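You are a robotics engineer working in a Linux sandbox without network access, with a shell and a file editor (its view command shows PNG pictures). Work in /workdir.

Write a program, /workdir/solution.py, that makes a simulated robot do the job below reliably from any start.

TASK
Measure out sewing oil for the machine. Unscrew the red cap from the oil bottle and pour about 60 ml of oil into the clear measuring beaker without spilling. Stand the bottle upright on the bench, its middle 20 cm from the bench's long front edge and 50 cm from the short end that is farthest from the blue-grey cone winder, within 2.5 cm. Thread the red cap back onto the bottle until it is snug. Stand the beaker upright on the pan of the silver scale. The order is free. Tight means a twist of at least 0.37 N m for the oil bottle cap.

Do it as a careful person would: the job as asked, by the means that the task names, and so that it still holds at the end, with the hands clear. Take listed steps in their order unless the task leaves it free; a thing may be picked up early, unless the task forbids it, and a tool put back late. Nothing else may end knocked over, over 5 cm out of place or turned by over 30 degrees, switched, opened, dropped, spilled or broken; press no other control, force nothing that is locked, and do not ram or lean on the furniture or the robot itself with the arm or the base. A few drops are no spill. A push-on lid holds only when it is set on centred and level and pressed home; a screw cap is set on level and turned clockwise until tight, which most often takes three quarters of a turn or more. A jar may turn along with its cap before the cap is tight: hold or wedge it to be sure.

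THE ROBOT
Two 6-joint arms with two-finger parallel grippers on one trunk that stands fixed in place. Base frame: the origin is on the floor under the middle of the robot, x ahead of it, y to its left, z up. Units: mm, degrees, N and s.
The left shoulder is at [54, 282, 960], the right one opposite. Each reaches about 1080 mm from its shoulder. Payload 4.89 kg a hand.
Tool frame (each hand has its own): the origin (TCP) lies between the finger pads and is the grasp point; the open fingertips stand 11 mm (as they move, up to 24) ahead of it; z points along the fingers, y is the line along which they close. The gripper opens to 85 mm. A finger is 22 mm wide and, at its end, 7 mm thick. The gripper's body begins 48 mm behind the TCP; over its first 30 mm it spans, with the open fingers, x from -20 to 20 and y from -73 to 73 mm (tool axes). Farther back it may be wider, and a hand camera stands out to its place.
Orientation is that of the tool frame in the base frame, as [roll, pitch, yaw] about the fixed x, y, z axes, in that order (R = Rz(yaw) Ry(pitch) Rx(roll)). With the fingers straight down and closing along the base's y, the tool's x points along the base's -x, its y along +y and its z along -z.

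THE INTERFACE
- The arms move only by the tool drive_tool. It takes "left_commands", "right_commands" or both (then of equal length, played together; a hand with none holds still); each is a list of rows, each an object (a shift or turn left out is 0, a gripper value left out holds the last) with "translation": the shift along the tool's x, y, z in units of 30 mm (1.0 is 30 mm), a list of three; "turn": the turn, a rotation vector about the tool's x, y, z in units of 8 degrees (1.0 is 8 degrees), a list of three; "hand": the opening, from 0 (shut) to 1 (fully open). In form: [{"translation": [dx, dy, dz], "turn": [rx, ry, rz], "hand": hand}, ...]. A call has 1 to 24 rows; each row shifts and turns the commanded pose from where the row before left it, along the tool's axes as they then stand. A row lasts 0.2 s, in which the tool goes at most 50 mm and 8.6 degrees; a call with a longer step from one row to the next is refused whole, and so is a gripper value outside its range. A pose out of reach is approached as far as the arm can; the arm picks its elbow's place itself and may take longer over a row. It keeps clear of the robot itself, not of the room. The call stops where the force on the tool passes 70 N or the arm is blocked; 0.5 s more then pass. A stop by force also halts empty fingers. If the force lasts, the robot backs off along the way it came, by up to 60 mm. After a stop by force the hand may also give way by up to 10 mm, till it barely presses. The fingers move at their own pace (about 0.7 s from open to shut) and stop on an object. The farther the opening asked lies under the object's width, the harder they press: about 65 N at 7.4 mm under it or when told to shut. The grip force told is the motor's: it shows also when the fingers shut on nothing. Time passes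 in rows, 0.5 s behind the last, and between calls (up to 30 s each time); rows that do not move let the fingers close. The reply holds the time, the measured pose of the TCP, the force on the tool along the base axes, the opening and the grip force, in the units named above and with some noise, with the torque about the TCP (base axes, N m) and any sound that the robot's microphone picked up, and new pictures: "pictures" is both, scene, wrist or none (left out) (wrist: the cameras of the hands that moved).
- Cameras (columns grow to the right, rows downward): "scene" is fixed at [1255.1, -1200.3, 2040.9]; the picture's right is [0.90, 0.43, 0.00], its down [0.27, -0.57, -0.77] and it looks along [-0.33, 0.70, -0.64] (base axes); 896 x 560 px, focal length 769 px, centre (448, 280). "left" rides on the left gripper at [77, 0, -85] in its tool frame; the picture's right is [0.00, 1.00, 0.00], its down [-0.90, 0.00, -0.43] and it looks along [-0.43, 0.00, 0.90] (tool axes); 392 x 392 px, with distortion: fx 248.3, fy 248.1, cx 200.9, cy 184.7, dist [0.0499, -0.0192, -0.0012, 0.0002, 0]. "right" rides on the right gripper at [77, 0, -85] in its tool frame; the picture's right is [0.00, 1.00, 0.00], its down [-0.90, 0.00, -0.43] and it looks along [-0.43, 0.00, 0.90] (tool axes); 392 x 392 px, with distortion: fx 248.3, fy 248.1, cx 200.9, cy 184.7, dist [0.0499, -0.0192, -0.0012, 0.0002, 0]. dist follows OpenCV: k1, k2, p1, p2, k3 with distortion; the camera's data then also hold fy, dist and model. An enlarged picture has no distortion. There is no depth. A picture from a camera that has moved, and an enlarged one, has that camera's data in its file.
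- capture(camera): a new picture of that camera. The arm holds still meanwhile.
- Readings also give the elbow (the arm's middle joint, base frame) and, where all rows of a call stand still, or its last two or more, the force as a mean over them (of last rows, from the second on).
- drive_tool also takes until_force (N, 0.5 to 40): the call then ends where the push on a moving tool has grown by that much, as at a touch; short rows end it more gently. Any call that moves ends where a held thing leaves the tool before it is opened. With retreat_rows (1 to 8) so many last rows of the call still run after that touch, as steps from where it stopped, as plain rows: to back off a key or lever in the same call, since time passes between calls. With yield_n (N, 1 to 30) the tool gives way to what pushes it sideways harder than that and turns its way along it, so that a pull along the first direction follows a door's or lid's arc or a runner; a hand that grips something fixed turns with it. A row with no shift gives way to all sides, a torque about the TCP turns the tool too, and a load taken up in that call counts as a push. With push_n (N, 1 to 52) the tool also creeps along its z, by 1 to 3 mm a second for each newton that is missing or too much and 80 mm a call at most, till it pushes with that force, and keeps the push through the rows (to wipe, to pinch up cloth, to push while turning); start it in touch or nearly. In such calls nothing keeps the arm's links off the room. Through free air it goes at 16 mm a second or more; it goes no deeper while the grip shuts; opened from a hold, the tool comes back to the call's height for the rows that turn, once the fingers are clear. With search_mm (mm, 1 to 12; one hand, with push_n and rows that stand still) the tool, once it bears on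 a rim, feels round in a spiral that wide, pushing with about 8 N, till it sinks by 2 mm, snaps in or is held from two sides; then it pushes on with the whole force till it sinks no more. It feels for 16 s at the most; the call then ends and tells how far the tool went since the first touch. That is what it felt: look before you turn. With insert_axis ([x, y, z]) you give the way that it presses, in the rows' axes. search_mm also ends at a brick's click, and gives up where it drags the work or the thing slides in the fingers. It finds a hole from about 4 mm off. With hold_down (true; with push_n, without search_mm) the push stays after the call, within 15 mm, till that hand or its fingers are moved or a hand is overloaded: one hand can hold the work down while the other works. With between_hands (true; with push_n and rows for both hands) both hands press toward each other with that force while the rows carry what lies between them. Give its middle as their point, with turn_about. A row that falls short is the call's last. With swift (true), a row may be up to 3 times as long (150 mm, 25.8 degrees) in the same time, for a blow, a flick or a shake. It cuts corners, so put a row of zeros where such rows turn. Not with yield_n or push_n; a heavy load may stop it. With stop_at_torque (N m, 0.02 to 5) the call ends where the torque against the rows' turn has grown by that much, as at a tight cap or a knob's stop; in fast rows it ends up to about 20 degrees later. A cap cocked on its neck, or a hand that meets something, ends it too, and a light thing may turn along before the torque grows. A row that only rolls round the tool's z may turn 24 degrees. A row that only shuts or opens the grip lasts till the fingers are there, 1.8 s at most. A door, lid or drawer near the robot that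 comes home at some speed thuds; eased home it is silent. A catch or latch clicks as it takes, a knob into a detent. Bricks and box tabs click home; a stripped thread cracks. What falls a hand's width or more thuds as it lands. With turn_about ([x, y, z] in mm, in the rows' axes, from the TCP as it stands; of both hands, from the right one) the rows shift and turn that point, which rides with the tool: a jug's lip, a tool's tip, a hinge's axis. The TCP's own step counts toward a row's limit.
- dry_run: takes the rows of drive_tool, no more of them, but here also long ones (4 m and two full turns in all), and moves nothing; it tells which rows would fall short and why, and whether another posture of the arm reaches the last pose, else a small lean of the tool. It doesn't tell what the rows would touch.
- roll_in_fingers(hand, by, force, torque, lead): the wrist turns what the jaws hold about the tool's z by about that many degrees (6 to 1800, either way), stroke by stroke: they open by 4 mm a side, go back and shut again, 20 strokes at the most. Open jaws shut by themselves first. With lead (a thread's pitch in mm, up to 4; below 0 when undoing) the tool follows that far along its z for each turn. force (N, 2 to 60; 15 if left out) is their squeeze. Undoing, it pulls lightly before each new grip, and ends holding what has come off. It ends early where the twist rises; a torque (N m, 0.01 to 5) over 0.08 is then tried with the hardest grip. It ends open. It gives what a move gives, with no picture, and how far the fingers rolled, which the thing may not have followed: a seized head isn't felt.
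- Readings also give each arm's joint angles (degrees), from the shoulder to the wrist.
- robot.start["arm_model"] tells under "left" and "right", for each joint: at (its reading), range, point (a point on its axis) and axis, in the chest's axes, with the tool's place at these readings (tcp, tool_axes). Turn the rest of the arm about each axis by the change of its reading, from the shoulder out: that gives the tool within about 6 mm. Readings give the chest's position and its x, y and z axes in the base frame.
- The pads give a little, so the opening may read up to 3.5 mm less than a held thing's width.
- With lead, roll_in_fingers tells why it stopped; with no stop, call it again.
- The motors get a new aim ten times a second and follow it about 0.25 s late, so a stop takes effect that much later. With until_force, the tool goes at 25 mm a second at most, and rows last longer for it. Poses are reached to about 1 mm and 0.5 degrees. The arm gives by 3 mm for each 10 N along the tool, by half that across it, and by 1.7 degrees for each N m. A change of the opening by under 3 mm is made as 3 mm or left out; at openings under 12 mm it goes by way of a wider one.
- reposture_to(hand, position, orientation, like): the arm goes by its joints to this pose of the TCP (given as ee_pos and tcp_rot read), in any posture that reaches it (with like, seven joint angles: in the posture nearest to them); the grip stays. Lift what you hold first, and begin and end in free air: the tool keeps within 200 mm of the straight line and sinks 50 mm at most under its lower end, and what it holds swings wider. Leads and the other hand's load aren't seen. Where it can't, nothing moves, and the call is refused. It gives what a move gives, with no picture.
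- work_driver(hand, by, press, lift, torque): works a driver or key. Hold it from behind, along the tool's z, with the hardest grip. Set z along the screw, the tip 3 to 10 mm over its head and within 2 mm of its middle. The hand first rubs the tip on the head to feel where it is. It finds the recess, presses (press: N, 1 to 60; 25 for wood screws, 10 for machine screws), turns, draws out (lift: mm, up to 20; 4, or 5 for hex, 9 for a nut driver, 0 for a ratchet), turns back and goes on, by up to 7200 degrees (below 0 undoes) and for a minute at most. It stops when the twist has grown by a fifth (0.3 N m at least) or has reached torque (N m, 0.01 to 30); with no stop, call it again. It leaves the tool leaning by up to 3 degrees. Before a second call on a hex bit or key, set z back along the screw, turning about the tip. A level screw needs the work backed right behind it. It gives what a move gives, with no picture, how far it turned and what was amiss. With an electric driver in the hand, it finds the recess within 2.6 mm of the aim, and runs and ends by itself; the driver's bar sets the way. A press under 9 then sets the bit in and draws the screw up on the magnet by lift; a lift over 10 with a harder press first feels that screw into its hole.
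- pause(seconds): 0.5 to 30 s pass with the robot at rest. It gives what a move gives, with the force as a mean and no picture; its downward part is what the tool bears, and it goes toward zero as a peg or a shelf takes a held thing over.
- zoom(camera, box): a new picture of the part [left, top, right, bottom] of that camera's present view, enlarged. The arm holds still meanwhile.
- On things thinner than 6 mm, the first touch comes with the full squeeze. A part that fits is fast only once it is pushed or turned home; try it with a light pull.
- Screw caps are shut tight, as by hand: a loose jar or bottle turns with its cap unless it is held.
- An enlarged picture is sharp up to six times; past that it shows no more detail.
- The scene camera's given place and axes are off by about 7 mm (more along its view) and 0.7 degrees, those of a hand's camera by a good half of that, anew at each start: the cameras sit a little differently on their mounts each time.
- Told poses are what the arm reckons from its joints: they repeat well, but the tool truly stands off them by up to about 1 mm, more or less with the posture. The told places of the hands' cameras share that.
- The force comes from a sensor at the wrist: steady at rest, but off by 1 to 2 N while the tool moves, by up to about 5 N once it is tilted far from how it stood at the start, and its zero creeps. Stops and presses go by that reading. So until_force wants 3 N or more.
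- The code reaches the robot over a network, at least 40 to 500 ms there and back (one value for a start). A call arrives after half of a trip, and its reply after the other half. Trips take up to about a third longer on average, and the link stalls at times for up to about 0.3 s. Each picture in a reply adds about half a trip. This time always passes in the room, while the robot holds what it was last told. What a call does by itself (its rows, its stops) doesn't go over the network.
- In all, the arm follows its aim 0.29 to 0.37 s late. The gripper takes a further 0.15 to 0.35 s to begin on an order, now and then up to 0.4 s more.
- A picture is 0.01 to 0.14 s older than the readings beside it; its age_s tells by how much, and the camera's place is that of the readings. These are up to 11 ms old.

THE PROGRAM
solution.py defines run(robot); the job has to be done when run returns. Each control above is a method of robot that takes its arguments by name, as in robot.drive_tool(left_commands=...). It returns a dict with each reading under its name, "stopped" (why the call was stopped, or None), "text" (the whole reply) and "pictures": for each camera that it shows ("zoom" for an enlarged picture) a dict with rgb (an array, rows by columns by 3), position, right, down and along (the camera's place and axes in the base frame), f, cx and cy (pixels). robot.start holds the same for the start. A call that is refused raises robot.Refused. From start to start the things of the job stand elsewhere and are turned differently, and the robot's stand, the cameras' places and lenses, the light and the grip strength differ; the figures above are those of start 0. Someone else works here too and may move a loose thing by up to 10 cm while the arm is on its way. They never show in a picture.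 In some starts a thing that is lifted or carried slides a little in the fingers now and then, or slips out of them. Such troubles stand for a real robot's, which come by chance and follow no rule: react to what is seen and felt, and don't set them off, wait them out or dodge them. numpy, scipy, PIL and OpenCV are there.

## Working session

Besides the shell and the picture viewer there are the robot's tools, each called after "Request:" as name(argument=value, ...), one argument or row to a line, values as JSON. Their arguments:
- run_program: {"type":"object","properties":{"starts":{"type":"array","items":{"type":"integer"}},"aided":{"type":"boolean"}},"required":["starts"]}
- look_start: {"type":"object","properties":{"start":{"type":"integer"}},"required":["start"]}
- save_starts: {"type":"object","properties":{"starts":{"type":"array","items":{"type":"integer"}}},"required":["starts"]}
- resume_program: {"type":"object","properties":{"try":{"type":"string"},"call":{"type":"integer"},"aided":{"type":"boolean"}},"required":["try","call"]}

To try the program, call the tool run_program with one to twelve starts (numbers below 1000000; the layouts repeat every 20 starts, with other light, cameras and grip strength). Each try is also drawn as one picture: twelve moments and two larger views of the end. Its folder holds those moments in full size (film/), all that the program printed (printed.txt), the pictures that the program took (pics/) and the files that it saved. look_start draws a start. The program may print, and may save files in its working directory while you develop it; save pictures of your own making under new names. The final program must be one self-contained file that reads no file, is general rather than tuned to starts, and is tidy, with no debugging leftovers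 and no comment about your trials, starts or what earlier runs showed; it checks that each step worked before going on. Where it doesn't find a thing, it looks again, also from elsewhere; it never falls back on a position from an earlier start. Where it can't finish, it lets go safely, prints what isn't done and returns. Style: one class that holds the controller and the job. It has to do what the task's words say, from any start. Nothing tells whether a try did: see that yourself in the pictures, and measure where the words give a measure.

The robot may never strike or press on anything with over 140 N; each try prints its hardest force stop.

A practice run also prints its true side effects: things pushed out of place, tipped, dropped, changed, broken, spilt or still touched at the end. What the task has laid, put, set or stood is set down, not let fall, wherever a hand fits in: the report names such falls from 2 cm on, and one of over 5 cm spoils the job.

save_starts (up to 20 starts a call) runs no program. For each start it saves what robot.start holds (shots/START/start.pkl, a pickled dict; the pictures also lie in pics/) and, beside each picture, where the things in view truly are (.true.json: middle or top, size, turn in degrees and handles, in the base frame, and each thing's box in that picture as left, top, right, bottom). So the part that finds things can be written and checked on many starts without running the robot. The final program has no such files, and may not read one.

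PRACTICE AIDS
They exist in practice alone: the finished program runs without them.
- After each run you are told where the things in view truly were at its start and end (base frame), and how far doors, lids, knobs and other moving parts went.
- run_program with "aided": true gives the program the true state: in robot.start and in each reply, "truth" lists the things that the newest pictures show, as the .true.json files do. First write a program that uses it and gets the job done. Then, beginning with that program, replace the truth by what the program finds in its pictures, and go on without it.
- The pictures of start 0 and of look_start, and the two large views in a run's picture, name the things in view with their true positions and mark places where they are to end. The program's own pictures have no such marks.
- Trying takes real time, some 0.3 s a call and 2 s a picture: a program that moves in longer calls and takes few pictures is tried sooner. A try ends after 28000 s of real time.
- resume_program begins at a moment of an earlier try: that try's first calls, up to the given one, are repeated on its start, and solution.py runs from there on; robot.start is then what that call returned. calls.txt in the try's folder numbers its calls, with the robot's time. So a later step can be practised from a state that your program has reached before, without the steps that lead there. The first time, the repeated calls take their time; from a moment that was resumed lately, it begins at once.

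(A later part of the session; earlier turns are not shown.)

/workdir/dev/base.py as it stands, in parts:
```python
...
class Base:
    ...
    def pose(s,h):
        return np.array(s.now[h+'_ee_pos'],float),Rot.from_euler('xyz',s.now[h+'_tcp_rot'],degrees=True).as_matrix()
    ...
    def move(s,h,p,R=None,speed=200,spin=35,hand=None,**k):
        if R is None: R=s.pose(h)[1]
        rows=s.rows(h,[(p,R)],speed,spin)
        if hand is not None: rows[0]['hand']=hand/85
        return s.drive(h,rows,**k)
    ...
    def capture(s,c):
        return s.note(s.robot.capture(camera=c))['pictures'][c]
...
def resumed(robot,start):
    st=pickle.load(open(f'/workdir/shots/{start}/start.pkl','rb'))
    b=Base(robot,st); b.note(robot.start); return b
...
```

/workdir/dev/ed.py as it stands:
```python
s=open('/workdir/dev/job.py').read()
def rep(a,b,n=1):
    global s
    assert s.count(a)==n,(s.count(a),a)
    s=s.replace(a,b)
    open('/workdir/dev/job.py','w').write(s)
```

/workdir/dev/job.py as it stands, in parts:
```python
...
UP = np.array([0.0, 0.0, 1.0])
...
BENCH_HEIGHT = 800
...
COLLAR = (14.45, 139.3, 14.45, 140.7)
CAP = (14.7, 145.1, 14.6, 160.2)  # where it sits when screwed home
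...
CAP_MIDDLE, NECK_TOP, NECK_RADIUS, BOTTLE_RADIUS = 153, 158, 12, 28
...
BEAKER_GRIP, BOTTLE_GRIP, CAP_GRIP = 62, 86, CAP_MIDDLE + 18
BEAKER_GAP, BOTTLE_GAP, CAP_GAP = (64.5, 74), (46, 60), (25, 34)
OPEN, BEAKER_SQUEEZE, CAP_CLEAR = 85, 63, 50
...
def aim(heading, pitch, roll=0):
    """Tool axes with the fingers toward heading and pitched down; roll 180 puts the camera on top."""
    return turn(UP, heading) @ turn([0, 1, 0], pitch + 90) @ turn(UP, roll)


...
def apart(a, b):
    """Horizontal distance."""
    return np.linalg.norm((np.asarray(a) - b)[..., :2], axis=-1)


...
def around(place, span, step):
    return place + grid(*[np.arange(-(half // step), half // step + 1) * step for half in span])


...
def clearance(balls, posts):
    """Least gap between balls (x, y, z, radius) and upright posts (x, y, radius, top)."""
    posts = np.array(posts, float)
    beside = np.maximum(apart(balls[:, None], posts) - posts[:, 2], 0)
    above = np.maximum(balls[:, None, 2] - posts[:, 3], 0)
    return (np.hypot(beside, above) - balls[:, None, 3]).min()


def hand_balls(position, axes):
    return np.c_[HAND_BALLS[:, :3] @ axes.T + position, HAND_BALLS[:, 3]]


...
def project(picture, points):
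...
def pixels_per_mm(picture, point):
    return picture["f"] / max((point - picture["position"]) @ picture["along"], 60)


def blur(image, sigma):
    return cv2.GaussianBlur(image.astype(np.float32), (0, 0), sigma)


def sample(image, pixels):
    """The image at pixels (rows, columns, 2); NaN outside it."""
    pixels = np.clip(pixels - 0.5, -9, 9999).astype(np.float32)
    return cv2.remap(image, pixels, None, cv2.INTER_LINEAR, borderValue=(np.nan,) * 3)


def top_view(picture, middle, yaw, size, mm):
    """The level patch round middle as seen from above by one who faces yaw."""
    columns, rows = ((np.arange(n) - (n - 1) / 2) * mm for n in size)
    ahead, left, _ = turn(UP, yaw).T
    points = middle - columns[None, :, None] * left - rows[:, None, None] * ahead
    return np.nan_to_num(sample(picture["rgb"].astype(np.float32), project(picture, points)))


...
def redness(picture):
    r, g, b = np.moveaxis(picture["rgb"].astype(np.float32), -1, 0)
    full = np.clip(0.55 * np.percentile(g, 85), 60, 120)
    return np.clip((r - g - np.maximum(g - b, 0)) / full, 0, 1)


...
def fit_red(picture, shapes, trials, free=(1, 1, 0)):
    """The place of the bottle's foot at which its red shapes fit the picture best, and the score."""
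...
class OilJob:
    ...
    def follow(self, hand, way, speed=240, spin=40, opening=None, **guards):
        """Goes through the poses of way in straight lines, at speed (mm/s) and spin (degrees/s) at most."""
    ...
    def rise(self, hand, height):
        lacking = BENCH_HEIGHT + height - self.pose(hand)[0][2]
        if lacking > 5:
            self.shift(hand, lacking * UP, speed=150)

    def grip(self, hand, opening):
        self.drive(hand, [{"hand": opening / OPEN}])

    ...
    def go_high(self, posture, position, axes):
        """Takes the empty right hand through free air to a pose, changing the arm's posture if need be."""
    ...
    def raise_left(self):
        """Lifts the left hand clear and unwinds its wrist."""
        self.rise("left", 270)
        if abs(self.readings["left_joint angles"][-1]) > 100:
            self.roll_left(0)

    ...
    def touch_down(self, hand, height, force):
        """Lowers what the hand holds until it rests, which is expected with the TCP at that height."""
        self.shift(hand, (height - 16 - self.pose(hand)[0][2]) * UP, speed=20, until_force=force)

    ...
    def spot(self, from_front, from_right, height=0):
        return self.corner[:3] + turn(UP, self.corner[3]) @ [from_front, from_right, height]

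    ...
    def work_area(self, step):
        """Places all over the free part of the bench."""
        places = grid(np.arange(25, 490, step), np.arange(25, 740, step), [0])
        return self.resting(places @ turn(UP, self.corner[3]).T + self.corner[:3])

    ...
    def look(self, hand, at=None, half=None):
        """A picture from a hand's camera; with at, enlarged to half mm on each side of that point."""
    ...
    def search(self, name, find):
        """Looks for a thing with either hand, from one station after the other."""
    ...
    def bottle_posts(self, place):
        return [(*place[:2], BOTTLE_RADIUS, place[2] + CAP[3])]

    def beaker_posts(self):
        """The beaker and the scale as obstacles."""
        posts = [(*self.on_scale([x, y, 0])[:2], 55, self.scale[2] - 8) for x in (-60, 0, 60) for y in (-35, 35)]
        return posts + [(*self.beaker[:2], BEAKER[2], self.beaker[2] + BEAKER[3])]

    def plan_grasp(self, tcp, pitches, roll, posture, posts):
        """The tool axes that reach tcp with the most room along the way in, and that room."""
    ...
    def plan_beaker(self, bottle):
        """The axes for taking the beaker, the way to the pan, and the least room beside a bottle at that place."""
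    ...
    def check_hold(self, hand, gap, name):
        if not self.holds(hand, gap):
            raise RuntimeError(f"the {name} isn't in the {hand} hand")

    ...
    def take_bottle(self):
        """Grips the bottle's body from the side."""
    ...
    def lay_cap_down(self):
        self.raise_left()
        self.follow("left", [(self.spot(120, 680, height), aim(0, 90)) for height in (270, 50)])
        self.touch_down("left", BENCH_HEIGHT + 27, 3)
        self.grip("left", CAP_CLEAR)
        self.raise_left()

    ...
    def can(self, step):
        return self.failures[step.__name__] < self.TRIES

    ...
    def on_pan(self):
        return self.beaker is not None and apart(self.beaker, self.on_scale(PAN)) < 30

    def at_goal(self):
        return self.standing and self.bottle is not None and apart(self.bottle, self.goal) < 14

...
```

Request:
run_program(
  starts=[100,101,102,103,104,105,106,107,108,109,110,111],
)

```text
start 100: the program ran to its end; ended at 248 s after 189 calls; force stops 0; side effects: none; picture: runs/026_start100/film.png
truly, at the start (base frame, mm): sewing oil bottle middle [828.0, 97.0, 879.0], turned 103.0 degrees; measuring beaker middle [648.0, 131.0, 843.0], turned 72.0 degrees; work bench top top [770.0, 450.0, 800.0], turned -90.0 degrees; bench scale pan top [978.0, -190.0, 818.0], turned -90.0 degrees
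truly, at the end (base frame, mm): sewing oil bottle middle [744.0, 206.0, 879.0], turned 117.0 degrees; measuring beaker middle [973.0, -191.0, 861.0], turned 43.0 degrees; work bench top top [770.0, 450.0, 800.0], turned -90.0 degrees; bench scale pan top [978.0, -190.0, 818.0], turned -90.0 degrees; oil bottle cap middle [744.0, 206.0, 954.0], turned 165.0 degrees; gauge plunger middle [960.0, 500.0, 983.0], slid to 49.8 (shut 0.0, open 50.0)
truly, parts that move: bench scale tare button slides from 0 (shut) to 2 (open) mm: -0 at the start, -0 to -0 on the way, -0 at the end; gauge plunger slides from 0 (shut) to 50 (open) mm: 49.8 at the start, 49.8 to 49.8 on the way, 49.8 at the end; print button slides from 0 (shut) to 5 (open) mm: -0 at the start, -0 to -0 on the way, -0 at the end; printer lid turns from 0 (shut) to 105 (open) degrees: -0 at the start, -0 to -0 on the way, -0 at the end; thickness gauge needle turns from -5 (shut) to 305 (open) degrees: 298.8 at the start, 298.8 to 298.8 on the way, 298.8 at the end
Poured 52 g of oil. All is done.

start 101: the program ran to its end; ended at 217 s after 189 calls; force stops 0; side effects: none; picture: runs/026_start101/film.png
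truly, at the start (base frame, mm): sewing oil bottle middle [775.0, 145.0, 879.0], turned 91.0 degrees; measuring beaker middle [869.0, 170.0, 843.0], turned -123.0 degrees; work bench top top [770.0, 500.0, 800.0], turned -90.0 degrees; bench scale pan top [978.0, -140.0, 818.0], turned -90.0 degrees; oil bottle cap middle [775.0, 145.0, 953.0], turned 91.0 degrees
truly, at the end (base frame, mm): sewing oil bottle middle [738.0, 244.0, 879.0], turned 108.0 degrees; measuring beaker middle [977.0, -143.0, 861.0], turned -153.0 degrees; work bench top top [770.0, 500.0, 800.0], turned -90.0 degrees; bench scale pan top [978.0, -140.0, 818.0], turned -90.0 degrees; oil bottle cap middle [738.0, 244.0, 954.0], turned 161.0 degrees; gauge plunger middle [960.0, 550.0, 983.0], slid to 49.8 (shut 0.0, open 50.0)
truly, parts that move: bench scale tare button slides from 0 (shut) to 2 (open) mm: -0 at the start, -0 to -0 on the way, -0 at the end; gauge plunger slides from 0 (shut) to 50 (open) mm: 49.8 at the start, 49.8 to 49.8 on the way, 49.8 at the end; print button slides from 0 (shut) to 5 (open) mm: -0 at the start, -0 to -0 on the way, -0 at the end; thickness gauge needle turns from -5 (shut) to 305 (open) degrees: 298.8 at the start, 298.8 to 298.8 on the way, 298.8 at the end; printer lid turns from 0 (shut) to 105 (open) degrees: -0 at the start, -0 to -0 on the way, -0 at the end
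Poured 52 g of oil. All is done.

start 102: the program ran to its end; ended at 185 s after 176 calls; force stops 0; side effects: none; picture: runs/026_start102/film.png
truly, at the start (base frame, mm): sewing oil bottle middle [655.0, 162.0, 879.0], turned -51.0 degrees; measuring beaker middle [637.0, -45.0, 843.0], turned 102.0 degrees; work bench top top [670.0, 500.0, 800.0], turned -90.0 degrees; bench scale pan top [878.0, -140.0, 818.0], turned -90.0 degrees; oil bottle cap middle [655.0, 162.0, 953.0], turned -51.0 degrees; gauge plunger middle [860.0, 550.0, 983.0], slid to 49.8 (shut 0.0, open 50.0); bench scale tare button middle [774.0, -195.0, 819.0], slid to -0.0 (shut 0.0, open 2.0)
truly, at the end (base frame, mm): sewing oil bottle middle [638.0, 250.0, 879.0], turned -47.0 degrees; measuring beaker middle [875.0, -133.0, 861.0], turned 88.0 degrees; work bench top top [670.0, 500.0, 800.0], turned -90.0 degrees; bench scale pan top [878.0, -140.0, 818.0], turned -90.0 degrees; oil bottle cap middle [638.0, 250.0, 954.0], turned 7.0 degrees; gauge plunger middle [860.0, 550.0, 983.0], slid to 49.8 (shut 0.0, open 50.0)
truly, parts that move: gauge plunger slides from 0 (shut) to 50 (open) mm: 49.8 at the start, 49.8 to 49.8 on the way, 49.8 at the end; bench scale tare button slides from 0 (shut) to 2 (open) mm: -0 at the start, -0 to -0 on the way, -0 at the end; thickness gauge needle turns from -5 (shut) to 305 (open) degrees: 298.8 at the start, 298.8 to 298.8 on the way, 298.8 at the end; print button slides from 0 (shut) to 5 (open) mm: -0 at the start, -0 to -0 on the way, -0 at the end
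Poured 51 g of oil. All is done.

start 103: the program ran to its end; ended at 286 s after 195 calls; force stops 0; side effects: none; picture: runs/026_start103/film.png
truly, at the start (base frame, mm): sewing oil bottle middle [803.0, 59.0, 879.0], turned 8.0 degrees; measuring beaker middle [706.0, -13.0, 843.0], turned 132.0 degrees; work bench top top [720.0, 450.0, 800.0], turned -90.0 degrees; bench scale pan top [928.0, -190.0, 818.0], turned -90.0 degrees; oil bottle cap middle [803.0, 59.0, 953.0], turned 8.0 degrees
truly, at the end (base frame, mm): sewing oil bottle middle [690.0, 193.0, 879.0], turned 29.0 degrees; measuring beaker middle [929.0, -194.0, 861.0], turned 115.0 degrees; work bench top top [720.0, 450.0, 800.0], turned -90.0 degrees; bench scale pan top [928.0, -190.0, 818.0], turned -90.0 degrees; oil bottle cap middle [690.0, 193.0, 954.0], turned 72.0 degrees; gauge plunger middle [910.0, 500.0, 983.0], slid to 49.8 (shut 0.0, open 50.0)
truly, parts that move: bench scale tare button slides from 0 (shut) to 2 (open) mm: -0 at the start, -0 to -0 on the way, -0 at the end; gauge plunger slides from 0 (shut) to 50 (open) mm: 49.8 at the start, 49.8 to 49.8 on the way, 49.8 at the end; print button slides from 0 (shut) to 5 (open) mm: -0 at the start, -0 to -0 on the way, -0 at the end; printer lid turns from 0 (shut) to 105 (open) degrees: -0 at the start, -0 to -0 on the way, -0 at the end; thickness gauge needle turns from -5 (shut) to 305 (open) degrees: 298.8 at the start, 298.8 to 298.8 on the way, 298.8 at the end
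place_beaker: the beaker isn't where it was
Poured 52 g of oil. All is done.

start 104: the program ran to its end; ended at 269 s after 167 calls; force stops 0; side effects: none; picture: runs/026_start104/film.png
truly, at the start (base frame, mm): sewing oil bottle middle [778.0, 126.0, 879.0], turned 28.0 degrees; measuring beaker middle [551.0, -236.0, 843.0], turned 137.0 degrees; work bench top top [720.0, 450.0, 800.0], turned -90.0 degrees; bench scale pan top [928.0, -190.0, 818.0], turned -90.0 degrees; oil bottle cap middle [778.0, 126.0, 953.0], turned 28.0 degrees
truly, at the end (base frame, mm): sewing oil bottle middle [690.0, 192.0, 879.0], turned 29.0 degrees; measuring beaker middle [932.0, -194.0, 861.0], turned 130.0 degrees; work bench top top [720.0, 450.0, 800.0], turned -90.0 degrees; bench scale pan top [928.0, -190.0, 818.0], turned -90.0 degrees; oil bottle cap middle [690.0, 192.0, 954.0], turned 88.0 degrees; gauge plunger middle [910.0, 500.0, 983.0], slid to 49.8 (shut 0.0, open 50.0)
truly, parts that move: bench scale tare button slides from 0 (shut) to 2 (open) mm: -0 at the start, -0 to -0 on the way, -0 at the end; gauge plunger slides from 0 (shut) to 50 (open) mm: 49.8 at the start, 49.8 to 49.8 on the way, 49.8 at the end; print button slides from 0 (shut) to 5 (open) mm: -0 at the start, -0 to -0 on the way, -0 at the end; printer lid turns from 0 (shut) to 105 (open) degrees: -0 at the start, -0 to -0 on the way, -0 at the end; thickness gauge needle turns from -5 (shut) to 305 (open) degrees: 298.8 at the start, 298.8 to 298.8 on the way, 298.8 at the end
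Poured 53 g of oil. All is done.

start 105: the program ran to its end; ended at 225 s after 167 calls; force stops 0; side effects: none; picture: runs/026_start105/film.png
truly, at the start (base frame, mm): sewing oil bottle middle [892.0, 126.0, 879.0], turned 179.0 degrees; measuring beaker middle [926.0, -23.0, 843.0], turned -137.0 degrees; work bench top top [770.0, 450.0, 800.0], turned -90.0 degrees; bench scale pan top [978.0, -190.0, 818.0], turned -90.0 degrees
truly, at the end (base frame, mm): sewing oil bottle middle [736.0, 197.0, 879.0], turned -172.0 degrees; measuring beaker middle [972.0, -190.0, 861.0], turned -147.0 degrees; work bench top top [770.0, 450.0, 800.0], turned -90.0 degrees; bench scale pan top [978.0, -190.0, 818.0], turned -90.0 degrees; oil bottle cap middle [736.0, 197.0, 954.0], turned -118.0 degrees; gauge plunger middle [960.0, 500.0, 983.0], slid to 49.8 (shut 0.0, open 50.0)
truly, parts that move: bench scale tare button slides from 0 (shut) to 2 (open) mm: -0 at the start, -0 to -0 on the way, -0 at the end; gauge plunger slides from 0 (shut) to 50 (open) mm: 49.8 at the start, 49.8 to 49.8 on the way, 49.8 at the end; print button slides from 0 (shut) to 5 (open) mm: -0 at the start, -0 to -0 on the way, -0 at the end; printer lid turns from 0 (shut) to 105 (open) degrees: -0 at the start, -0 to -0 on the way, -0 at the end; thickness gauge needle turns from -5 (shut) to 305 (open) degrees: 298.8 at the start, 298.8 to 298.8 on the way, 298.8 at the end
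Poured 55 g of oil. All is done.

start 106: the program ran to its end; ended at 247 s after 190 calls; force stops 0; side effects: none; picture: runs/026_start106/film.png
truly, at the start (base frame, mm): sewing oil bottle middle [867.0, 59.0, 879.0], turned -96.0 degrees; measuring beaker middle [653.0, -172.0, 843.0], turned 154.0 degrees; work bench top top [770.0, 450.0, 800.0], turned -90.0 degrees; bench scale pan top [978.0, -190.0, 818.0], turned -90.0 degrees; oil bottle cap middle [867.0, 59.0, 953.0], turned -96.0 degrees
truly, at the end (base frame, mm): sewing oil bottle middle [748.0, 205.0, 879.0], turned -93.0 degrees; measuring beaker middle [977.0, -191.0, 861.0], turned 143.0 degrees; work bench top top [770.0, 450.0, 800.0], turned -90.0 degrees; bench scale pan top [978.0, -190.0, 818.0], turned -90.0 degrees; oil bottle cap middle [748.0, 205.0, 954.0], turned -36.0 degrees; gauge plunger middle [960.0, 500.0, 983.0], slid to 49.8 (shut 0.0, open 50.0)
truly, parts that move: bench scale tare button slides from 0 (shut) to 2 (open) mm: -0 at the start, -0 to -0 on the way, -0 at the end; gauge plunger slides from 0 (shut) to 50 (open) mm: 49.8 at the start, 49.8 to 49.8 on the way, 49.8 at the end; thickness gauge needle turns from -5 (shut) to 305 (open) degrees: 298.8 at the start, 298.8 to 298.8 on the way, 298.8 at the end; print button slides from 0 (shut) to 5 (open) mm: -0 at the start, -0 to -0 on the way, -0 at the end; printer lid turns from 0 (shut) to 105 (open) degrees: -0 at the start, -0 to -0 on the way, -0 at the end
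Poured 52 g of oil. All is done.

start 107: the program ran to its end; ended at 228 s after 193 calls; force stops 0; side effects: none; picture: runs/026_start107/film.png
truly, at the start (base frame, mm): sewing oil bottle middle [791.0, 164.0, 879.0], turned -57.0 degrees; measuring beaker middle [516.0, 130.0, 843.0], turned -179.0 degrees; work bench top top [670.0, 500.0, 800.0], turned -90.0 degrees; bench scale pan top [878.0, -140.0, 818.0], turned -90.0 degrees; oil bottle cap middle [791.0, 164.0, 953.0], turned -57.0 degrees; gauge plunger middle [860.0, 550.0, 983.0], slid to 49.8 (shut 0.0, open 50.0)
truly, at the end (base frame, mm): sewing oil bottle middle [641.0, 250.0, 879.0], turned -57.0 degrees; measuring beaker middle [874.0, -140.0, 861.0], turned 148.0 degrees; work bench top top [670.0, 500.0, 800.0], turned -90.0 degrees; bench scale pan top [878.0, -140.0, 818.0], turned -90.0 degrees; oil bottle cap middle [641.0, 250.0, 954.0], turned 10.0 degrees; gauge plunger middle [860.0, 550.0, 983.0], slid to 49.8 (shut 0.0, open 50.0)
truly, parts that move: gauge plunger slides from 0 (shut) to 50 (open) mm: 49.8 at the start, 49.8 to 49.8 on the way, 49.8 at the end; bench scale tare button slides from 0 (shut) to 2 (open) mm: -0 at the start, -0 to -0 on the way, -0 at the end; print button slides from 0 (shut) to 5 (open) mm: -0 at the start, -0 to -0 on the way, -0 at the end; printer lid turns from 0 (shut) to 105 (open) degrees: -0 at the start, -0 to -0 on the way, -0 at the end; thickness gauge needle turns from -5 (shut) to 305 (open) degrees: 298.8 at the start, 298.8 to 298.8 on the way, 298.8 at the end
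Poured 54 g of oil. All is done.

start 108: the program ran to its end; ended at 225 s after 188 calls; force stops 0; side effects: none; picture: runs/026_start108/film.png
truly, at the start (base frame, mm): sewing oil bottle middle [816.0, 56.0, 879.0], turned 91.0 degrees; measuring beaker middle [663.0, 65.0, 843.0], turned 22.0 degrees; work bench top top [770.0, 450.0, 800.0], turned -90.0 degrees; bench scale pan top [978.0, -190.0, 818.0], turned -90.0 degrees; oil bottle cap middle [816.0, 56.0, 953.0], turned 90.0 degrees
truly, at the end (base frame, mm): sewing oil bottle middle [737.0, 198.0, 879.0], turned 100.0 degrees; measuring beaker middle [970.0, -191.0, 861.0], turned 2.0 degrees; work bench top top [770.0, 450.0, 800.0], turned -90.0 degrees; bench scale pan top [978.0, -190.0, 818.0], turned -90.0 degrees; oil bottle cap middle [737.0, 198.0, 954.0], turned 153.0 degrees; gauge plunger middle [960.0, 500.0, 983.0], slid to 49.8 (shut 0.0, open 50.0)
truly, parts that move: bench scale tare button slides from 0 (shut) to 2 (open) mm: -0 at the start, -0 to -0 on the way, -0 at the end; gauge plunger slides from 0 (shut) to 50 (open) mm: 49.8 at the start, 49.8 to 49.8 on the way, 49.8 at the end; print button slides from 0 (shut) to 5 (open) mm: -0 at the start, -0 to -0 on the way, -0 at the end; thickness gauge needle turns from -5 (shut) to 305 (open) degrees: 298.8 at the start, 298.8 to 298.8 on the way, 298.8 at the end
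place_beaker: the beaker isn't where it was
Poured 53 g of oil. All is done.

start 109: the program ran to its end; ended at 223 s after 176 calls; force stops 0; side effects: none; picture: runs/026_start109/film.png
truly, at the start (base frame, mm): sewing oil bottle middle [853.0, 109.0, 879.0], turned 26.0 degrees; measuring beaker middle [639.0, -49.0, 843.0], turned -5.0 degrees; work bench top top [770.0, 450.0, 800.0], turned -90.0 degrees; bench scale pan top [978.0, -190.0, 818.0], turned -90.0 degrees; oil bottle cap middle [853.0, 109.0, 953.0], turned 26.0 degrees
truly, at the end (base frame, mm): sewing oil bottle middle [742.0, 201.0, 879.0], turned 34.0 degrees; measuring beaker middle [980.0, -184.0, 861.0], turned -19.0 degrees; work bench top top [770.0, 450.0, 800.0], turned -90.0 degrees; bench scale pan top [978.0, -190.0, 818.0], turned -90.0 degrees; oil bottle cap middle [742.0, 201.0, 954.0], turned 88.0 degrees; gauge plunger middle [960.0, 500.0, 983.0], slid to 49.8 (shut 0.0, open 50.0)
truly, parts that move: bench scale tare button slides from 0 (shut) to 2 (open) mm: -0 at the start, -0 to -0 on the way, -0 at the end; gauge plunger slides from 0 (shut) to 50 (open) mm: 49.8 at the start, 49.8 to 49.8 on the way, 49.8 at the end; print button slides from 0 (shut) to 5 (open) mm: -0 at the start, -0 to -0 on the way, -0 at the end; printer lid turns from 0 (shut) to 105 (open) degrees: -0 at the start, -0 to -0 on the way, -0 at the end; thickness gauge needle turns from -5 (shut) to 305 (open) degrees: 298.8 at the start, 298.8 to 298.8 on the way, 298.8 at the end
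place_beaker: the beaker isn't where it was
Poured 51 g of oil. All is done.

start 110: the program ran to its end; ended at 205 s after 174 calls; force stops 0; side effects: none; picture: runs/026_start110/film.png
truly, at the start (base frame, mm): sewing oil bottle middle [766.0, 66.0, 879.0], turned -5.0 degrees; measuring beaker middle [669.0, -264.0, 843.0], turned 147.0 degrees; work bench top top [720.0, 450.0, 800.0], turned -90.0 degrees; bench scale pan top [928.0, -190.0, 818.0], turned -90.0 degrees; bench scale tare button middle [824.0, -245.0, 819.0], slid to -0.0 (shut 0.0, open 2.0); oil bottle cap middle [766.0, 66.0, 953.0], turned -5.0 degrees
truly, at the end (base frame, mm): sewing oil bottle middle [690.0, 198.0, 879.0], turned 1.0 degrees; measuring beaker middle [924.0, -189.0, 861.0], turned 144.0 degrees; work bench top top [720.0, 450.0, 800.0], turned -90.0 degrees; bench scale pan top [928.0, -190.0, 818.0], turned -90.0 degrees; oil bottle cap middle [690.0, 198.0, 954.0], turned 56.0 degrees; gauge plunger middle [910.0, 500.0, 983.0], slid to 49.8 (shut 0.0, open 50.0)
truly, parts that move: bench scale tare button slides from 0 (shut) to 2 (open) mm: -0 at the start, -0 to -0 on the way, -0 at the end; gauge plunger slides from 0 (shut) to 50 (open) mm: 49.8 at the start, 49.8 to 49.8 on the way, 49.8 at the end; print button slides from 0 (shut) to 5 (open) mm: -0 at the start, -0 to -0 on the way, -0 at the end; printer lid turns from 0 (shut) to 105 (open) degrees: -0 at the start, -0 to -0 on the way, -0 at the end; thickness gauge needle turns from -5 (shut) to 305 (open) degrees: 298.8 at the start, 298.8 to 298.8 on the way, 298.8 at the end
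Poured 52 g of oil. All is done.

start 111: the program ran to its end; ended at 170 s after 156 calls; force stops 0; side effects: none; picture: runs/026_start111/film.png
truly, at the start (base frame, mm): sewing oil bottle middle [713.0, 102.0, 879.0], turned 160.0 degrees; measuring beaker middle [827.0, 53.0, 843.0], turned 99.0 degrees; work bench top top [720.0, 450.0, 800.0], turned -90.0 degrees; bench scale pan top [928.0, -190.0, 818.0], turned -90.0 degrees; oil bottle cap middle [713.0, 102.0, 953.0], turned 160.0 degrees; bench scale tare button middle [824.0, -245.0, 819.0], slid to -0.0 (shut 0.0, open 2.0)
truly, at the end (base frame, mm): sewing oil bottle middle [693.0, 204.0, 879.0], turned 173.0 degrees; measuring beaker middle [927.0, -190.0, 861.0], turned 22.0 degrees; work bench top top [720.0, 450.0, 800.0], turned -90.0 degrees; bench scale pan top [928.0, -190.0, 818.0], turned -90.0 degrees; oil bottle cap middle [686.0, 161.0, 815.0], turned 97.0 degrees; gauge plunger middle [910.0, 500.0, 983.0], slid to 49.8 (shut 0.0, open 50.0)
truly, parts that move: bench scale tare button slides from 0 (shut) to 2 (open) mm: -0 at the start, -0 to -0 on the way, -0 at the end; gauge plunger slides from 0 (shut) to 50 (open) mm: 49.8 at the start, 49.8 to 49.8 on the way, 49.8 at the end; print button slides from 0 (shut) to 5 (open) mm: -0 at the start, -0 to -0 on the way, -0 at the end; printer lid turns from 0 (shut) to 105 (open) degrees: -0 at the start, -0 to -0 on the way, -0 at the end; thickness gauge needle turns from -5 (shut) to 305 (open) degrees: 298.8 at the start, 298.8 to 298.8 on the way, 298.8 at the end
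recap: the left arm was stopped: stopped in row 3 (left hand): the held thing left the tool; the commanded pose is now the measured one
Poured 53 g of oil. Not done: screw the cap on snug.
```

```bash
cd /workdir; tail -32 runs/026_start111/calls.txt | tr '\n' ';'; ls runs/026_start111/pics | tail -16; cat runs/026_start111/printed.txt
```

```text
125 132.5 s zoom;126 133.5 s drive_tool;127 133.6 s zoom;128 134.5 s drive_tool;129 134.6 s zoom;130 135.6 s drive_tool;131 135.6 s zoom;132 136.6 s drive_tool;133 136.7 s zoom;134 138.2 s drive_tool;135 139.6 s pause;136 139.6 s zoom;137 143.6 s drive_tool;138 149.2 s drive_tool;139 150.6 s drive_tool;140 150.7 s zoom;141 152.0 s drive_tool;142 152.0 s zoom;143 153.1 s drive_tool;144 155.0 s drive_tool;145 155.0 s zoom;146 156.7 s drive_tool;147 158.3 s drive_tool;148 159.4 s drive_tool;149 160.9 s drive_tool;150 162.9 s drive_tool;151 162.9 s zoom;152 163.2 s zoom;153 165.4 s drive_tool;154 166.7 s drive_tool;155 166.8 s zoom;156 170.0 s drive_tool;153_zoom.json
153_zoom.png
157_zoom.json
157_zoom.png
162_zoom.json
162_zoom.png
164_zoom.json
164_zoom.png
167_zoom.json
167_zoom.png
174_zoom.json
174_zoom.png
175_zoom.json
175_zoom.png
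179_zoom.json
179_zoom.png
recap: the left arm was stopped: stopped in row 3 (left hand): the held thing left the tool; the commanded pose is now the measured one
Poured 53 g of oil. Not done: screw the cap on snug.
```

View /workdir/runs/026_start111/film.png

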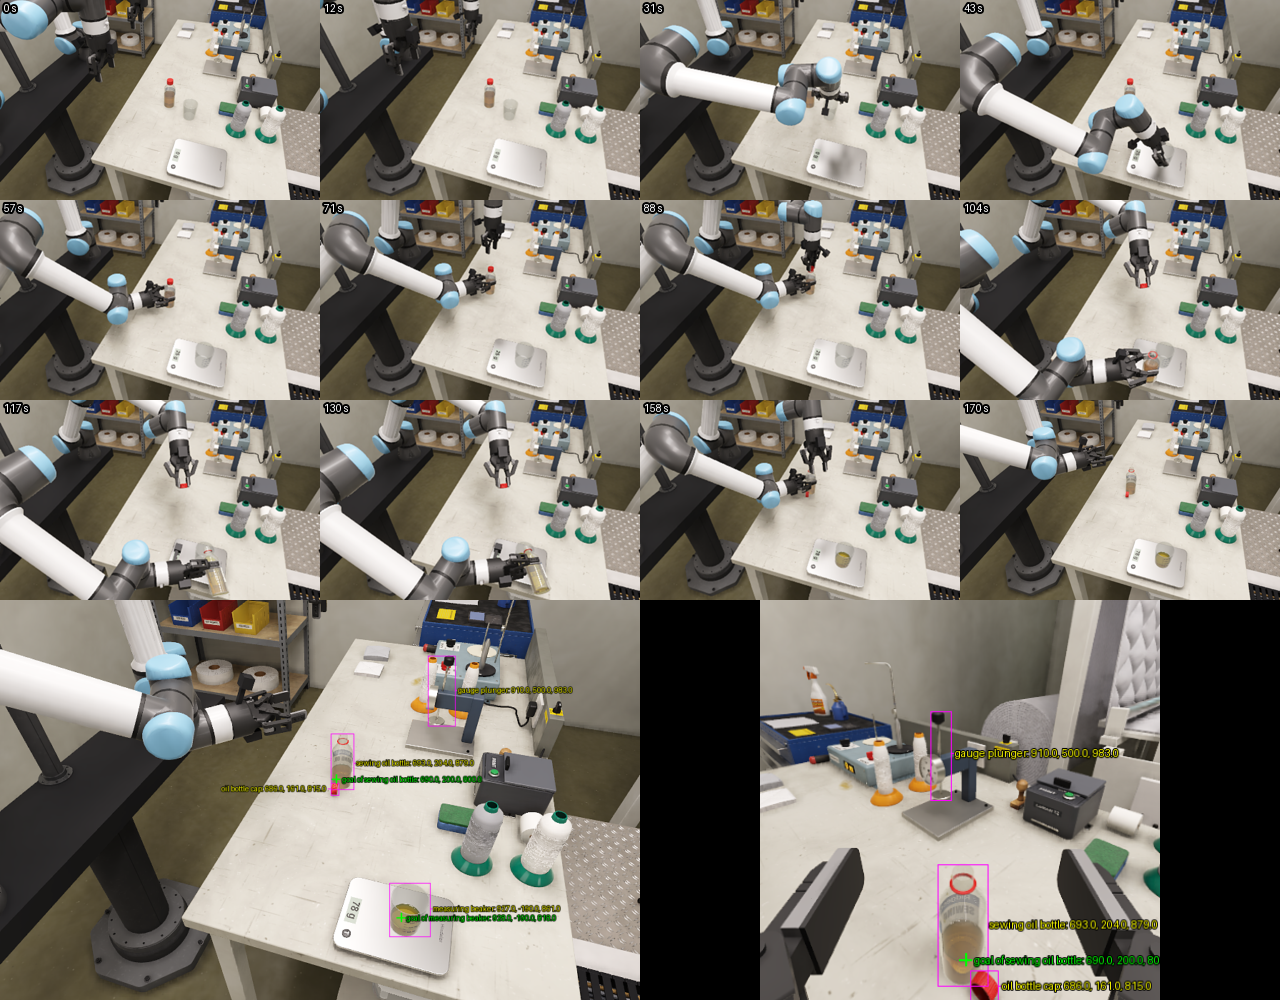

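```bash
cd /workdir; cat > solution.py <<'EOF'
import sys; sys.path.insert(0,'/workdir/dev')
from base import *
import cv2
def run(robot):
    b=resumed(robot,11)
    def sh(t): print(t,b.now['time_s'],b.now['left_ee_pos'],b.now['left_force'],b.now['left_finger_gap'],b.now['left_gripper_force'],b.now['stopped'])
    sh('start'); ims=[b.capture('left')['rgb'],b.capture('right')['rgb']]
    for i in range(6):
        b.move('left',b.pose('left')[0]-[0,0,10],speed=50); sh('down')
        if b.now['stopped']: break
    ims.append(b.capture('left')['rgb'])
    cv2.imwrite('/workdir/dev/v.png',np.hstack(ims)[...,::-1])
EOF
```

```text
(no output)
```

Request:
resume_program(
  try="026_start111",
  call=146,
)

```text
start 111: the program ran to its end; ended at 163 s after 9 calls; force stops 0; side effects: oil bottle is still touched; picture: runs/027_start111/film.png
truly, at the start (base frame, mm): sewing oil bottle middle [713.0, 102.0, 879.0], turned 160.0 degrees; measuring beaker middle [827.0, 53.0, 843.0], turned 99.0 degrees; work bench top top [720.0, 450.0, 800.0], turned -90.0 degrees; bench scale pan top [928.0, -190.0, 818.0], turned -90.0 degrees; oil bottle cap middle [713.0, 102.0, 953.0], turned 160.0 degrees; bench scale tare button middle [824.0, -245.0, 819.0], slid to -0.0 (shut 0.0, open 2.0)
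truly, at the end (base frame, mm): sewing oil bottle middle [691.0, 203.0, 880.0], turned 173.0 degrees; measuring beaker middle [927.0, -190.0, 861.0], turned 22.0 degrees; work bench top top [720.0, 450.0, 800.0], turned -90.0 degrees; bench scale pan top [928.0, -190.0, 818.0], turned -90.0 degrees; oil bottle cap middle [686.0, 162.0, 815.0], turned 97.0 degrees; thread cone middle [1050.0, 30.0, 884.0], turned 30.0 degrees; sponge middle [1010.0, 140.0, 816.0]; bench scale middle [910.0, -190.0, 809.0], turned -90.0 degrees; thickness gauge needle middle [876.0, 497.0, 935.0], turned to 298.8 degrees (shut -5.0, open 305.0); bench scale tare button middle [824.0, -245.0, 819.0], slid to -0.0 (shut 0.0, open 2.0); gauge plunger middle [910.0, 500.0, 983.0], slid to 49.8 (shut 0.0, open 50.0); print button middle [1073.0, 248.0, 897.0], slid to -0.0 (shut 0.0, open 5.0); thread cone middle [1180.0, 40.0, 884.0], turned 10.0 degrees
truly, parts that move: bench scale tare button slides from 0 (shut) to 2 (open) mm: -0 at the start, -0 to -0 on the way, -0 at the end; gauge plunger slides from 0 (shut) to 50 (open) mm: 49.8 at the start, 49.8 to 49.8 on the way, 49.8 at the end; print button slides from 0 (shut) to 5 (open) mm: -0 at the start, -0 to -0 on the way, -0 at the end; printer lid turns from 0 (shut) to 105 (open) degrees: -0 at the start, -0 to -0 on the way, -0 at the end; thickness gauge needle turns from -5 (shut) to 305 (open) degrees: 298.8 at the start, 298.8 to 298.8 on the way, 298.8 at the end
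start 156.7 [758.9, 48.5, 1073.7] [0.7, -1.3, 0.2] 0.0 54.3 stopped in row 3 (left hand): the held thing left the tool; the commanded pose is now the measured one
down 157.8 [759.0, 47.9, 1063.6] [1.1, -1.2, 0.4] 0.0 54.1 None
down 158.8 [759.1, 48.0, 1053.3] [0.5, -1.3, 0.8] 0.0 54.4 None
down 159.7 [758.9, 48.3, 1043.9] [1.2, -0.8, 0.3] 0.0 54.6 None
down 160.7 [759.0, 48.2, 1034.3] [0.8, -1.5, 0.1] 0.0 54.4 None
down 161.6 [759.1, 48.0, 1023.6] [0.8, -1.3, 0.1] 0.0 54.8 None
down 162.6 [759.3, 48.1, 1014.2] [0.7, -0.8, 0.5] 0.0 54.5 None
```

```bash
cd /workdir/dev; cp job.py job_v2.py; cat > e5.py <<'EOF'
from ed import rep
rep('''OPEN, BEAKER_SQUEEZE, CAP_CLEAR = 85, 63, 50
''','''OPEN, BEAKER_SQUEEZE, CAP_CLEAR = 85, 63, 50
CAP_REST = (120, 680)  # where the left hand lays a cap down: from the front edge, from the right end
''')
rep('''def beaker_scorer(picture, near):''','''def fit_fallen_cap(picture, ground):
    """The middle of a cap that lies near a point of the ground, the heading of its axis (None if it
    lies flat), and the score."""
    lies = [(None, np.eye(3), (CAP[3] - CAP[1]) / 2, (1, 1, 0))]
    lies += [(heading, aim(heading, 0), CAP[0], (0, 1, 1)) for heading in range(-60, 120, 6)]
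    fits = []
    for heading, axes, height, free in lies:
        view = {**picture, **{name: picture[name] @ axes for name in ("position", "right", "down", "along")}}
        trials = around(ground + height * UP, (18, 18, 0), 3) @ axes - CAP_MIDDLE * UP
        place, score = fit_red(view, [CAP], trials, free)
        fits.append((axes @ (place + CAP_MIDDLE * UP), heading, score))
    return max(fits, key=lambda fit: fit[2])


def is_hollow(picture, middle):
    """Whether a cap that lies flat shows its shaded inside rather than its even top."""
    patch = top_view(picture, middle + (CAP[3] - CAP_MIDDLE) * UP, 0, (41, 41), 0.6)
    inside = np.hypot(*np.mgrid[-20:21, -20:21]) < 19
    dark, bright = np.percentile(blur(patch, 1)[inside, 0], [10, 90])
    return dark < 0.85 * bright


def beaker_scorer(picture, near):''')
rep('''        self.hold = self.first_hold = None''','''        self.fallen = None  # where a cap that has slipped out of the hand was last seen
        self.hold = self.first_hold = None''')
rep('''    def see_beaker(self, hand, expected):''','''    def find_fallen_cap(self, hand):
        picture, places, collar = self.look(hand), self.work_area(4), self.bottle + COLLAR[1] * UP
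        pixels = project(picture, places + 12 * UP)
        red = np.nan_to_num(sample(blur(redness(picture), 2), pixels[None]))[0]
        red[apart(pixels, project(picture, collar)) < 22 * pixels_per_mm(picture, collar)] = 0
        return places[red.argmax()] if red.max() > 0.3 else None

    def see_beaker(self, hand, expected):''')
rep('''    def plan_bottle(self):
        """Where to stand the held bottle and the way there: the goal or, until the beaker has been
        moved, the nearest place that leaves room for taking the beaker."""
        tcp, axes = self.pose("right")
        spots = [self.goal]
        if not self.on_pan() and self.can(self.place_beaker):
            spots += [self.spot(u, v) for u in (120, 200, 280) for v in (340, 420, 580, 660)]
''','''    def in_the_way(self, bottle):
        """Whether a bottle at that place hinders taking the beaker or a fallen cap."""
        if self.fallen is not None and self.can(self.fetch_cap):
            return apart([self.fallen, self.spot(*CAP_REST)], bottle).min() < 125
        return not self.on_pan() and self.can(self.place_beaker) and self.plan_beaker(bottle)[2] < 20

    def plan_bottle(self):
        """Where to stand the held bottle and the way there: the goal, or the nearest place that is out of the way."""
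        tcp, axes = self.pose("right")
        spots = [self.goal] + [self.spot(u, v) for u in (120, 200, 280) for v in (340, 420, 580, 660)]
''')
rep('''if room > 6 and (len(spots) == 1 or self.plan_beaker(spot)[2] > 20):''','''if room > 6 and not self.in_the_way(spot):''')
rep('''        axes, room = self.plan_grasp(tcp, (0,), 180, "level", self.beaker_posts())
''','''        posts = self.beaker_posts()
        if self.fallen is not None:
            posts.append((*self.fallen[:2], CAP[0], self.fallen[2] + 2 * CAP[0]))
        axes, room = self.plan_grasp(tcp, (0,), 180, "level", posts)
''')
rep('''        self.standing = self.on_pan() and apart(self.bottle, self.goal) < 10
''','''        self.standing = apart(self.bottle, self.goal) < 10 and not self.in_the_way(self.bottle)
''')
rep('''    def lay_cap_down(self):
        self.raise_left()
        self.follow("left", [(self.spot(120, 680, height), aim(0, 90)) for height in (270, 50)])
        self.touch_down("left", BENCH_HEIGHT + 27, 3)
        self.grip("left", CAP_CLEAR)
        self.raise_left()
''','''    def lay_cap_down(self, pitch=90):
        """Lays the held cap on the bench; a pitch other than 90 tips it over."""
        self.follow("left", [(self.spot(*CAP_REST, height), aim(90, pitch)) for height in (270, 50)])
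        self.touch_down("left", BENCH_HEIGHT + 27, 3)
        self.grip("left", CAP_CLEAR)
        self.raise_left()

    def pick_up_cap(self):
        """Grips the fallen cap across its sides and lifts it. Tells whether it is the right way up."""
        self.move("left", self.fallen + 200 * UP, aim(0, 90), opening=CAP_CLEAR)
        picture = self.look("left", self.fallen + 10 * UP, 45)
        middle, axis, score = fit_fallen_cap(picture, self.fallen)
        if score < 0.25:
            raise RuntimeError("the cap isn't where it was")
        inverted = axis is None and is_hollow(picture, middle)
        grasps = []
        for heading in range(-60, 121, 30) if axis is None else [axis]:
            axes = aim(heading, 45 if inverted else 90)
            tcp = middle - (CAP_GRIP - CAP_MIDDLE) * axes[:, 2] + 5 * inverted * UP  # the fingers' corners clear
            room = clearance(hand_balls(tcp, axes), self.bottle_posts(self.bottle) + self.beaker_posts())
            grasps.append((min(room, 30) - 0.05 * abs(heading), room, tcp, axes))
        _, room, tcp, axes = max(grasps, key=lambda grasp: grasp[0])
        if room < 0:
            raise RuntimeError("there is no room to take the cap")
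        self.follow("left", [(tcp + height * UP, axes) for height in (200, 60)], speed=120)
        self.move("left", tcp, until_force=4)
        self.grip("left", 0)
        self.check_hold("left", CAP_GAP, "cap")
        self.rise("left", 270)
        self.check_hold("left", CAP_GAP, "cap")
        return axis is None and not inverted

    def fetch_cap(self):
        """Gets back a cap that has slipped out of the hand. One that lies on its side or its top is
        tipped over, always in the same sense, until it lies the right way up."""
        self.fallen = self.search("cap", self.find_fallen_cap)
        if self.in_the_way(self.bottle):
            self.take_bottle()
            return
        self.go_high("steep", self.spot(0, 0, 400), aim(0, 90))
        for _ in range(5):
            if self.pick_up_cap():
                self.fallen = None
                return
            self.lay_cap_down(135)
            self.fallen = self.spot(*CAP_REST)
        raise RuntimeError("the cap doesn't come to lie the right way up")
''')
rep('''                          (known and (work or not self.at_goal())''','''                          (known and self.cap_is_lost(), self.fetch_cap),
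                          (known and (work or not self.at_goal())''')
EOF
python e5.py; grep -n -A22 "def next_step" job.py; grep -n -B2 -A16 "def clear_hands" job.py
```

```text
1182:    def next_step(self):
1183-        if self.goal is None:
1184-            return self.first((True, self.survey))
1185-        to_pour = self.on_pan() and self.lacks_oil() and self.can(self.pour)
1186-        work = self.first((self.cap == "loose", self.tighten),
1187-                          (self.cap == "crossed" or self.cap == "snug" and to_pour, self.unscrew),
1188-                          (self.cap == "off" and to_pour, self.pour),
1189-                          (self.has_cap(), self.recap))
1190-        if self.holds("right", BOTTLE_GAP):
1191-            return (work or self.release_bottle) if self.standing else self.stand_bottle
1192-        known = self.bottle is not None and self.beaker is not None
1193-        return self.first((not known, self.find_things),
1194-                          (known and not self.on_pan(), self.place_beaker),
1195-                          (known and self.cap_is_lost(), self.fetch_cap),
1196-                          (known and (work or not self.at_goal()) and self.can(self.stand_bottle), self.take_bottle),
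1197-                          (self.has_cap(), self.lay_cap_down),
1198-                          (self.on_pan() and self.oil and not self.inspected, self.inspect))
1199-
1200-    def attempt(self, step):
1201-        try:
1202-            step()
1203-            return True
1204-        except (RuntimeError, self.robot.Refused) as trouble:
1143-        raise RuntimeError("the cap doesn't come to lie the right way up")
1144-
1145:    def clear_hands(self):
1146-        """After a mishap: sets down what the right hand grips, and draws both hands back. A cap is kept."""
1147-        if self.readings["left_finger_gap"] < CAP_CLEAR - 5 and not self.has_cap():
1148-            self.grip("left", CAP_CLEAR)
1149-        self.rise("left", 270)
1150-        if self.readings["right_finger_gap"] < OPEN - 5:
1151-            place, at_bottle = self.resting(self.pose("right")[0]), self.posture == "level"
1152-            if self.holds("right", (10, OPEN) if at_bottle else BEAKER_GAP):
1153-                self.touch_down("right", place[2] + (BOTTLE_GRIP if at_bottle else BEAKER_GRIP), 3)
1154-            if at_bottle:
1155-                self.bottle = place
1156-                self.release_bottle()
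1157-            else:
1158-                self.back_off()
1159-        self.rise("right", 280)
1160-
1161-    # ------------------------------------------------------------ the job
```

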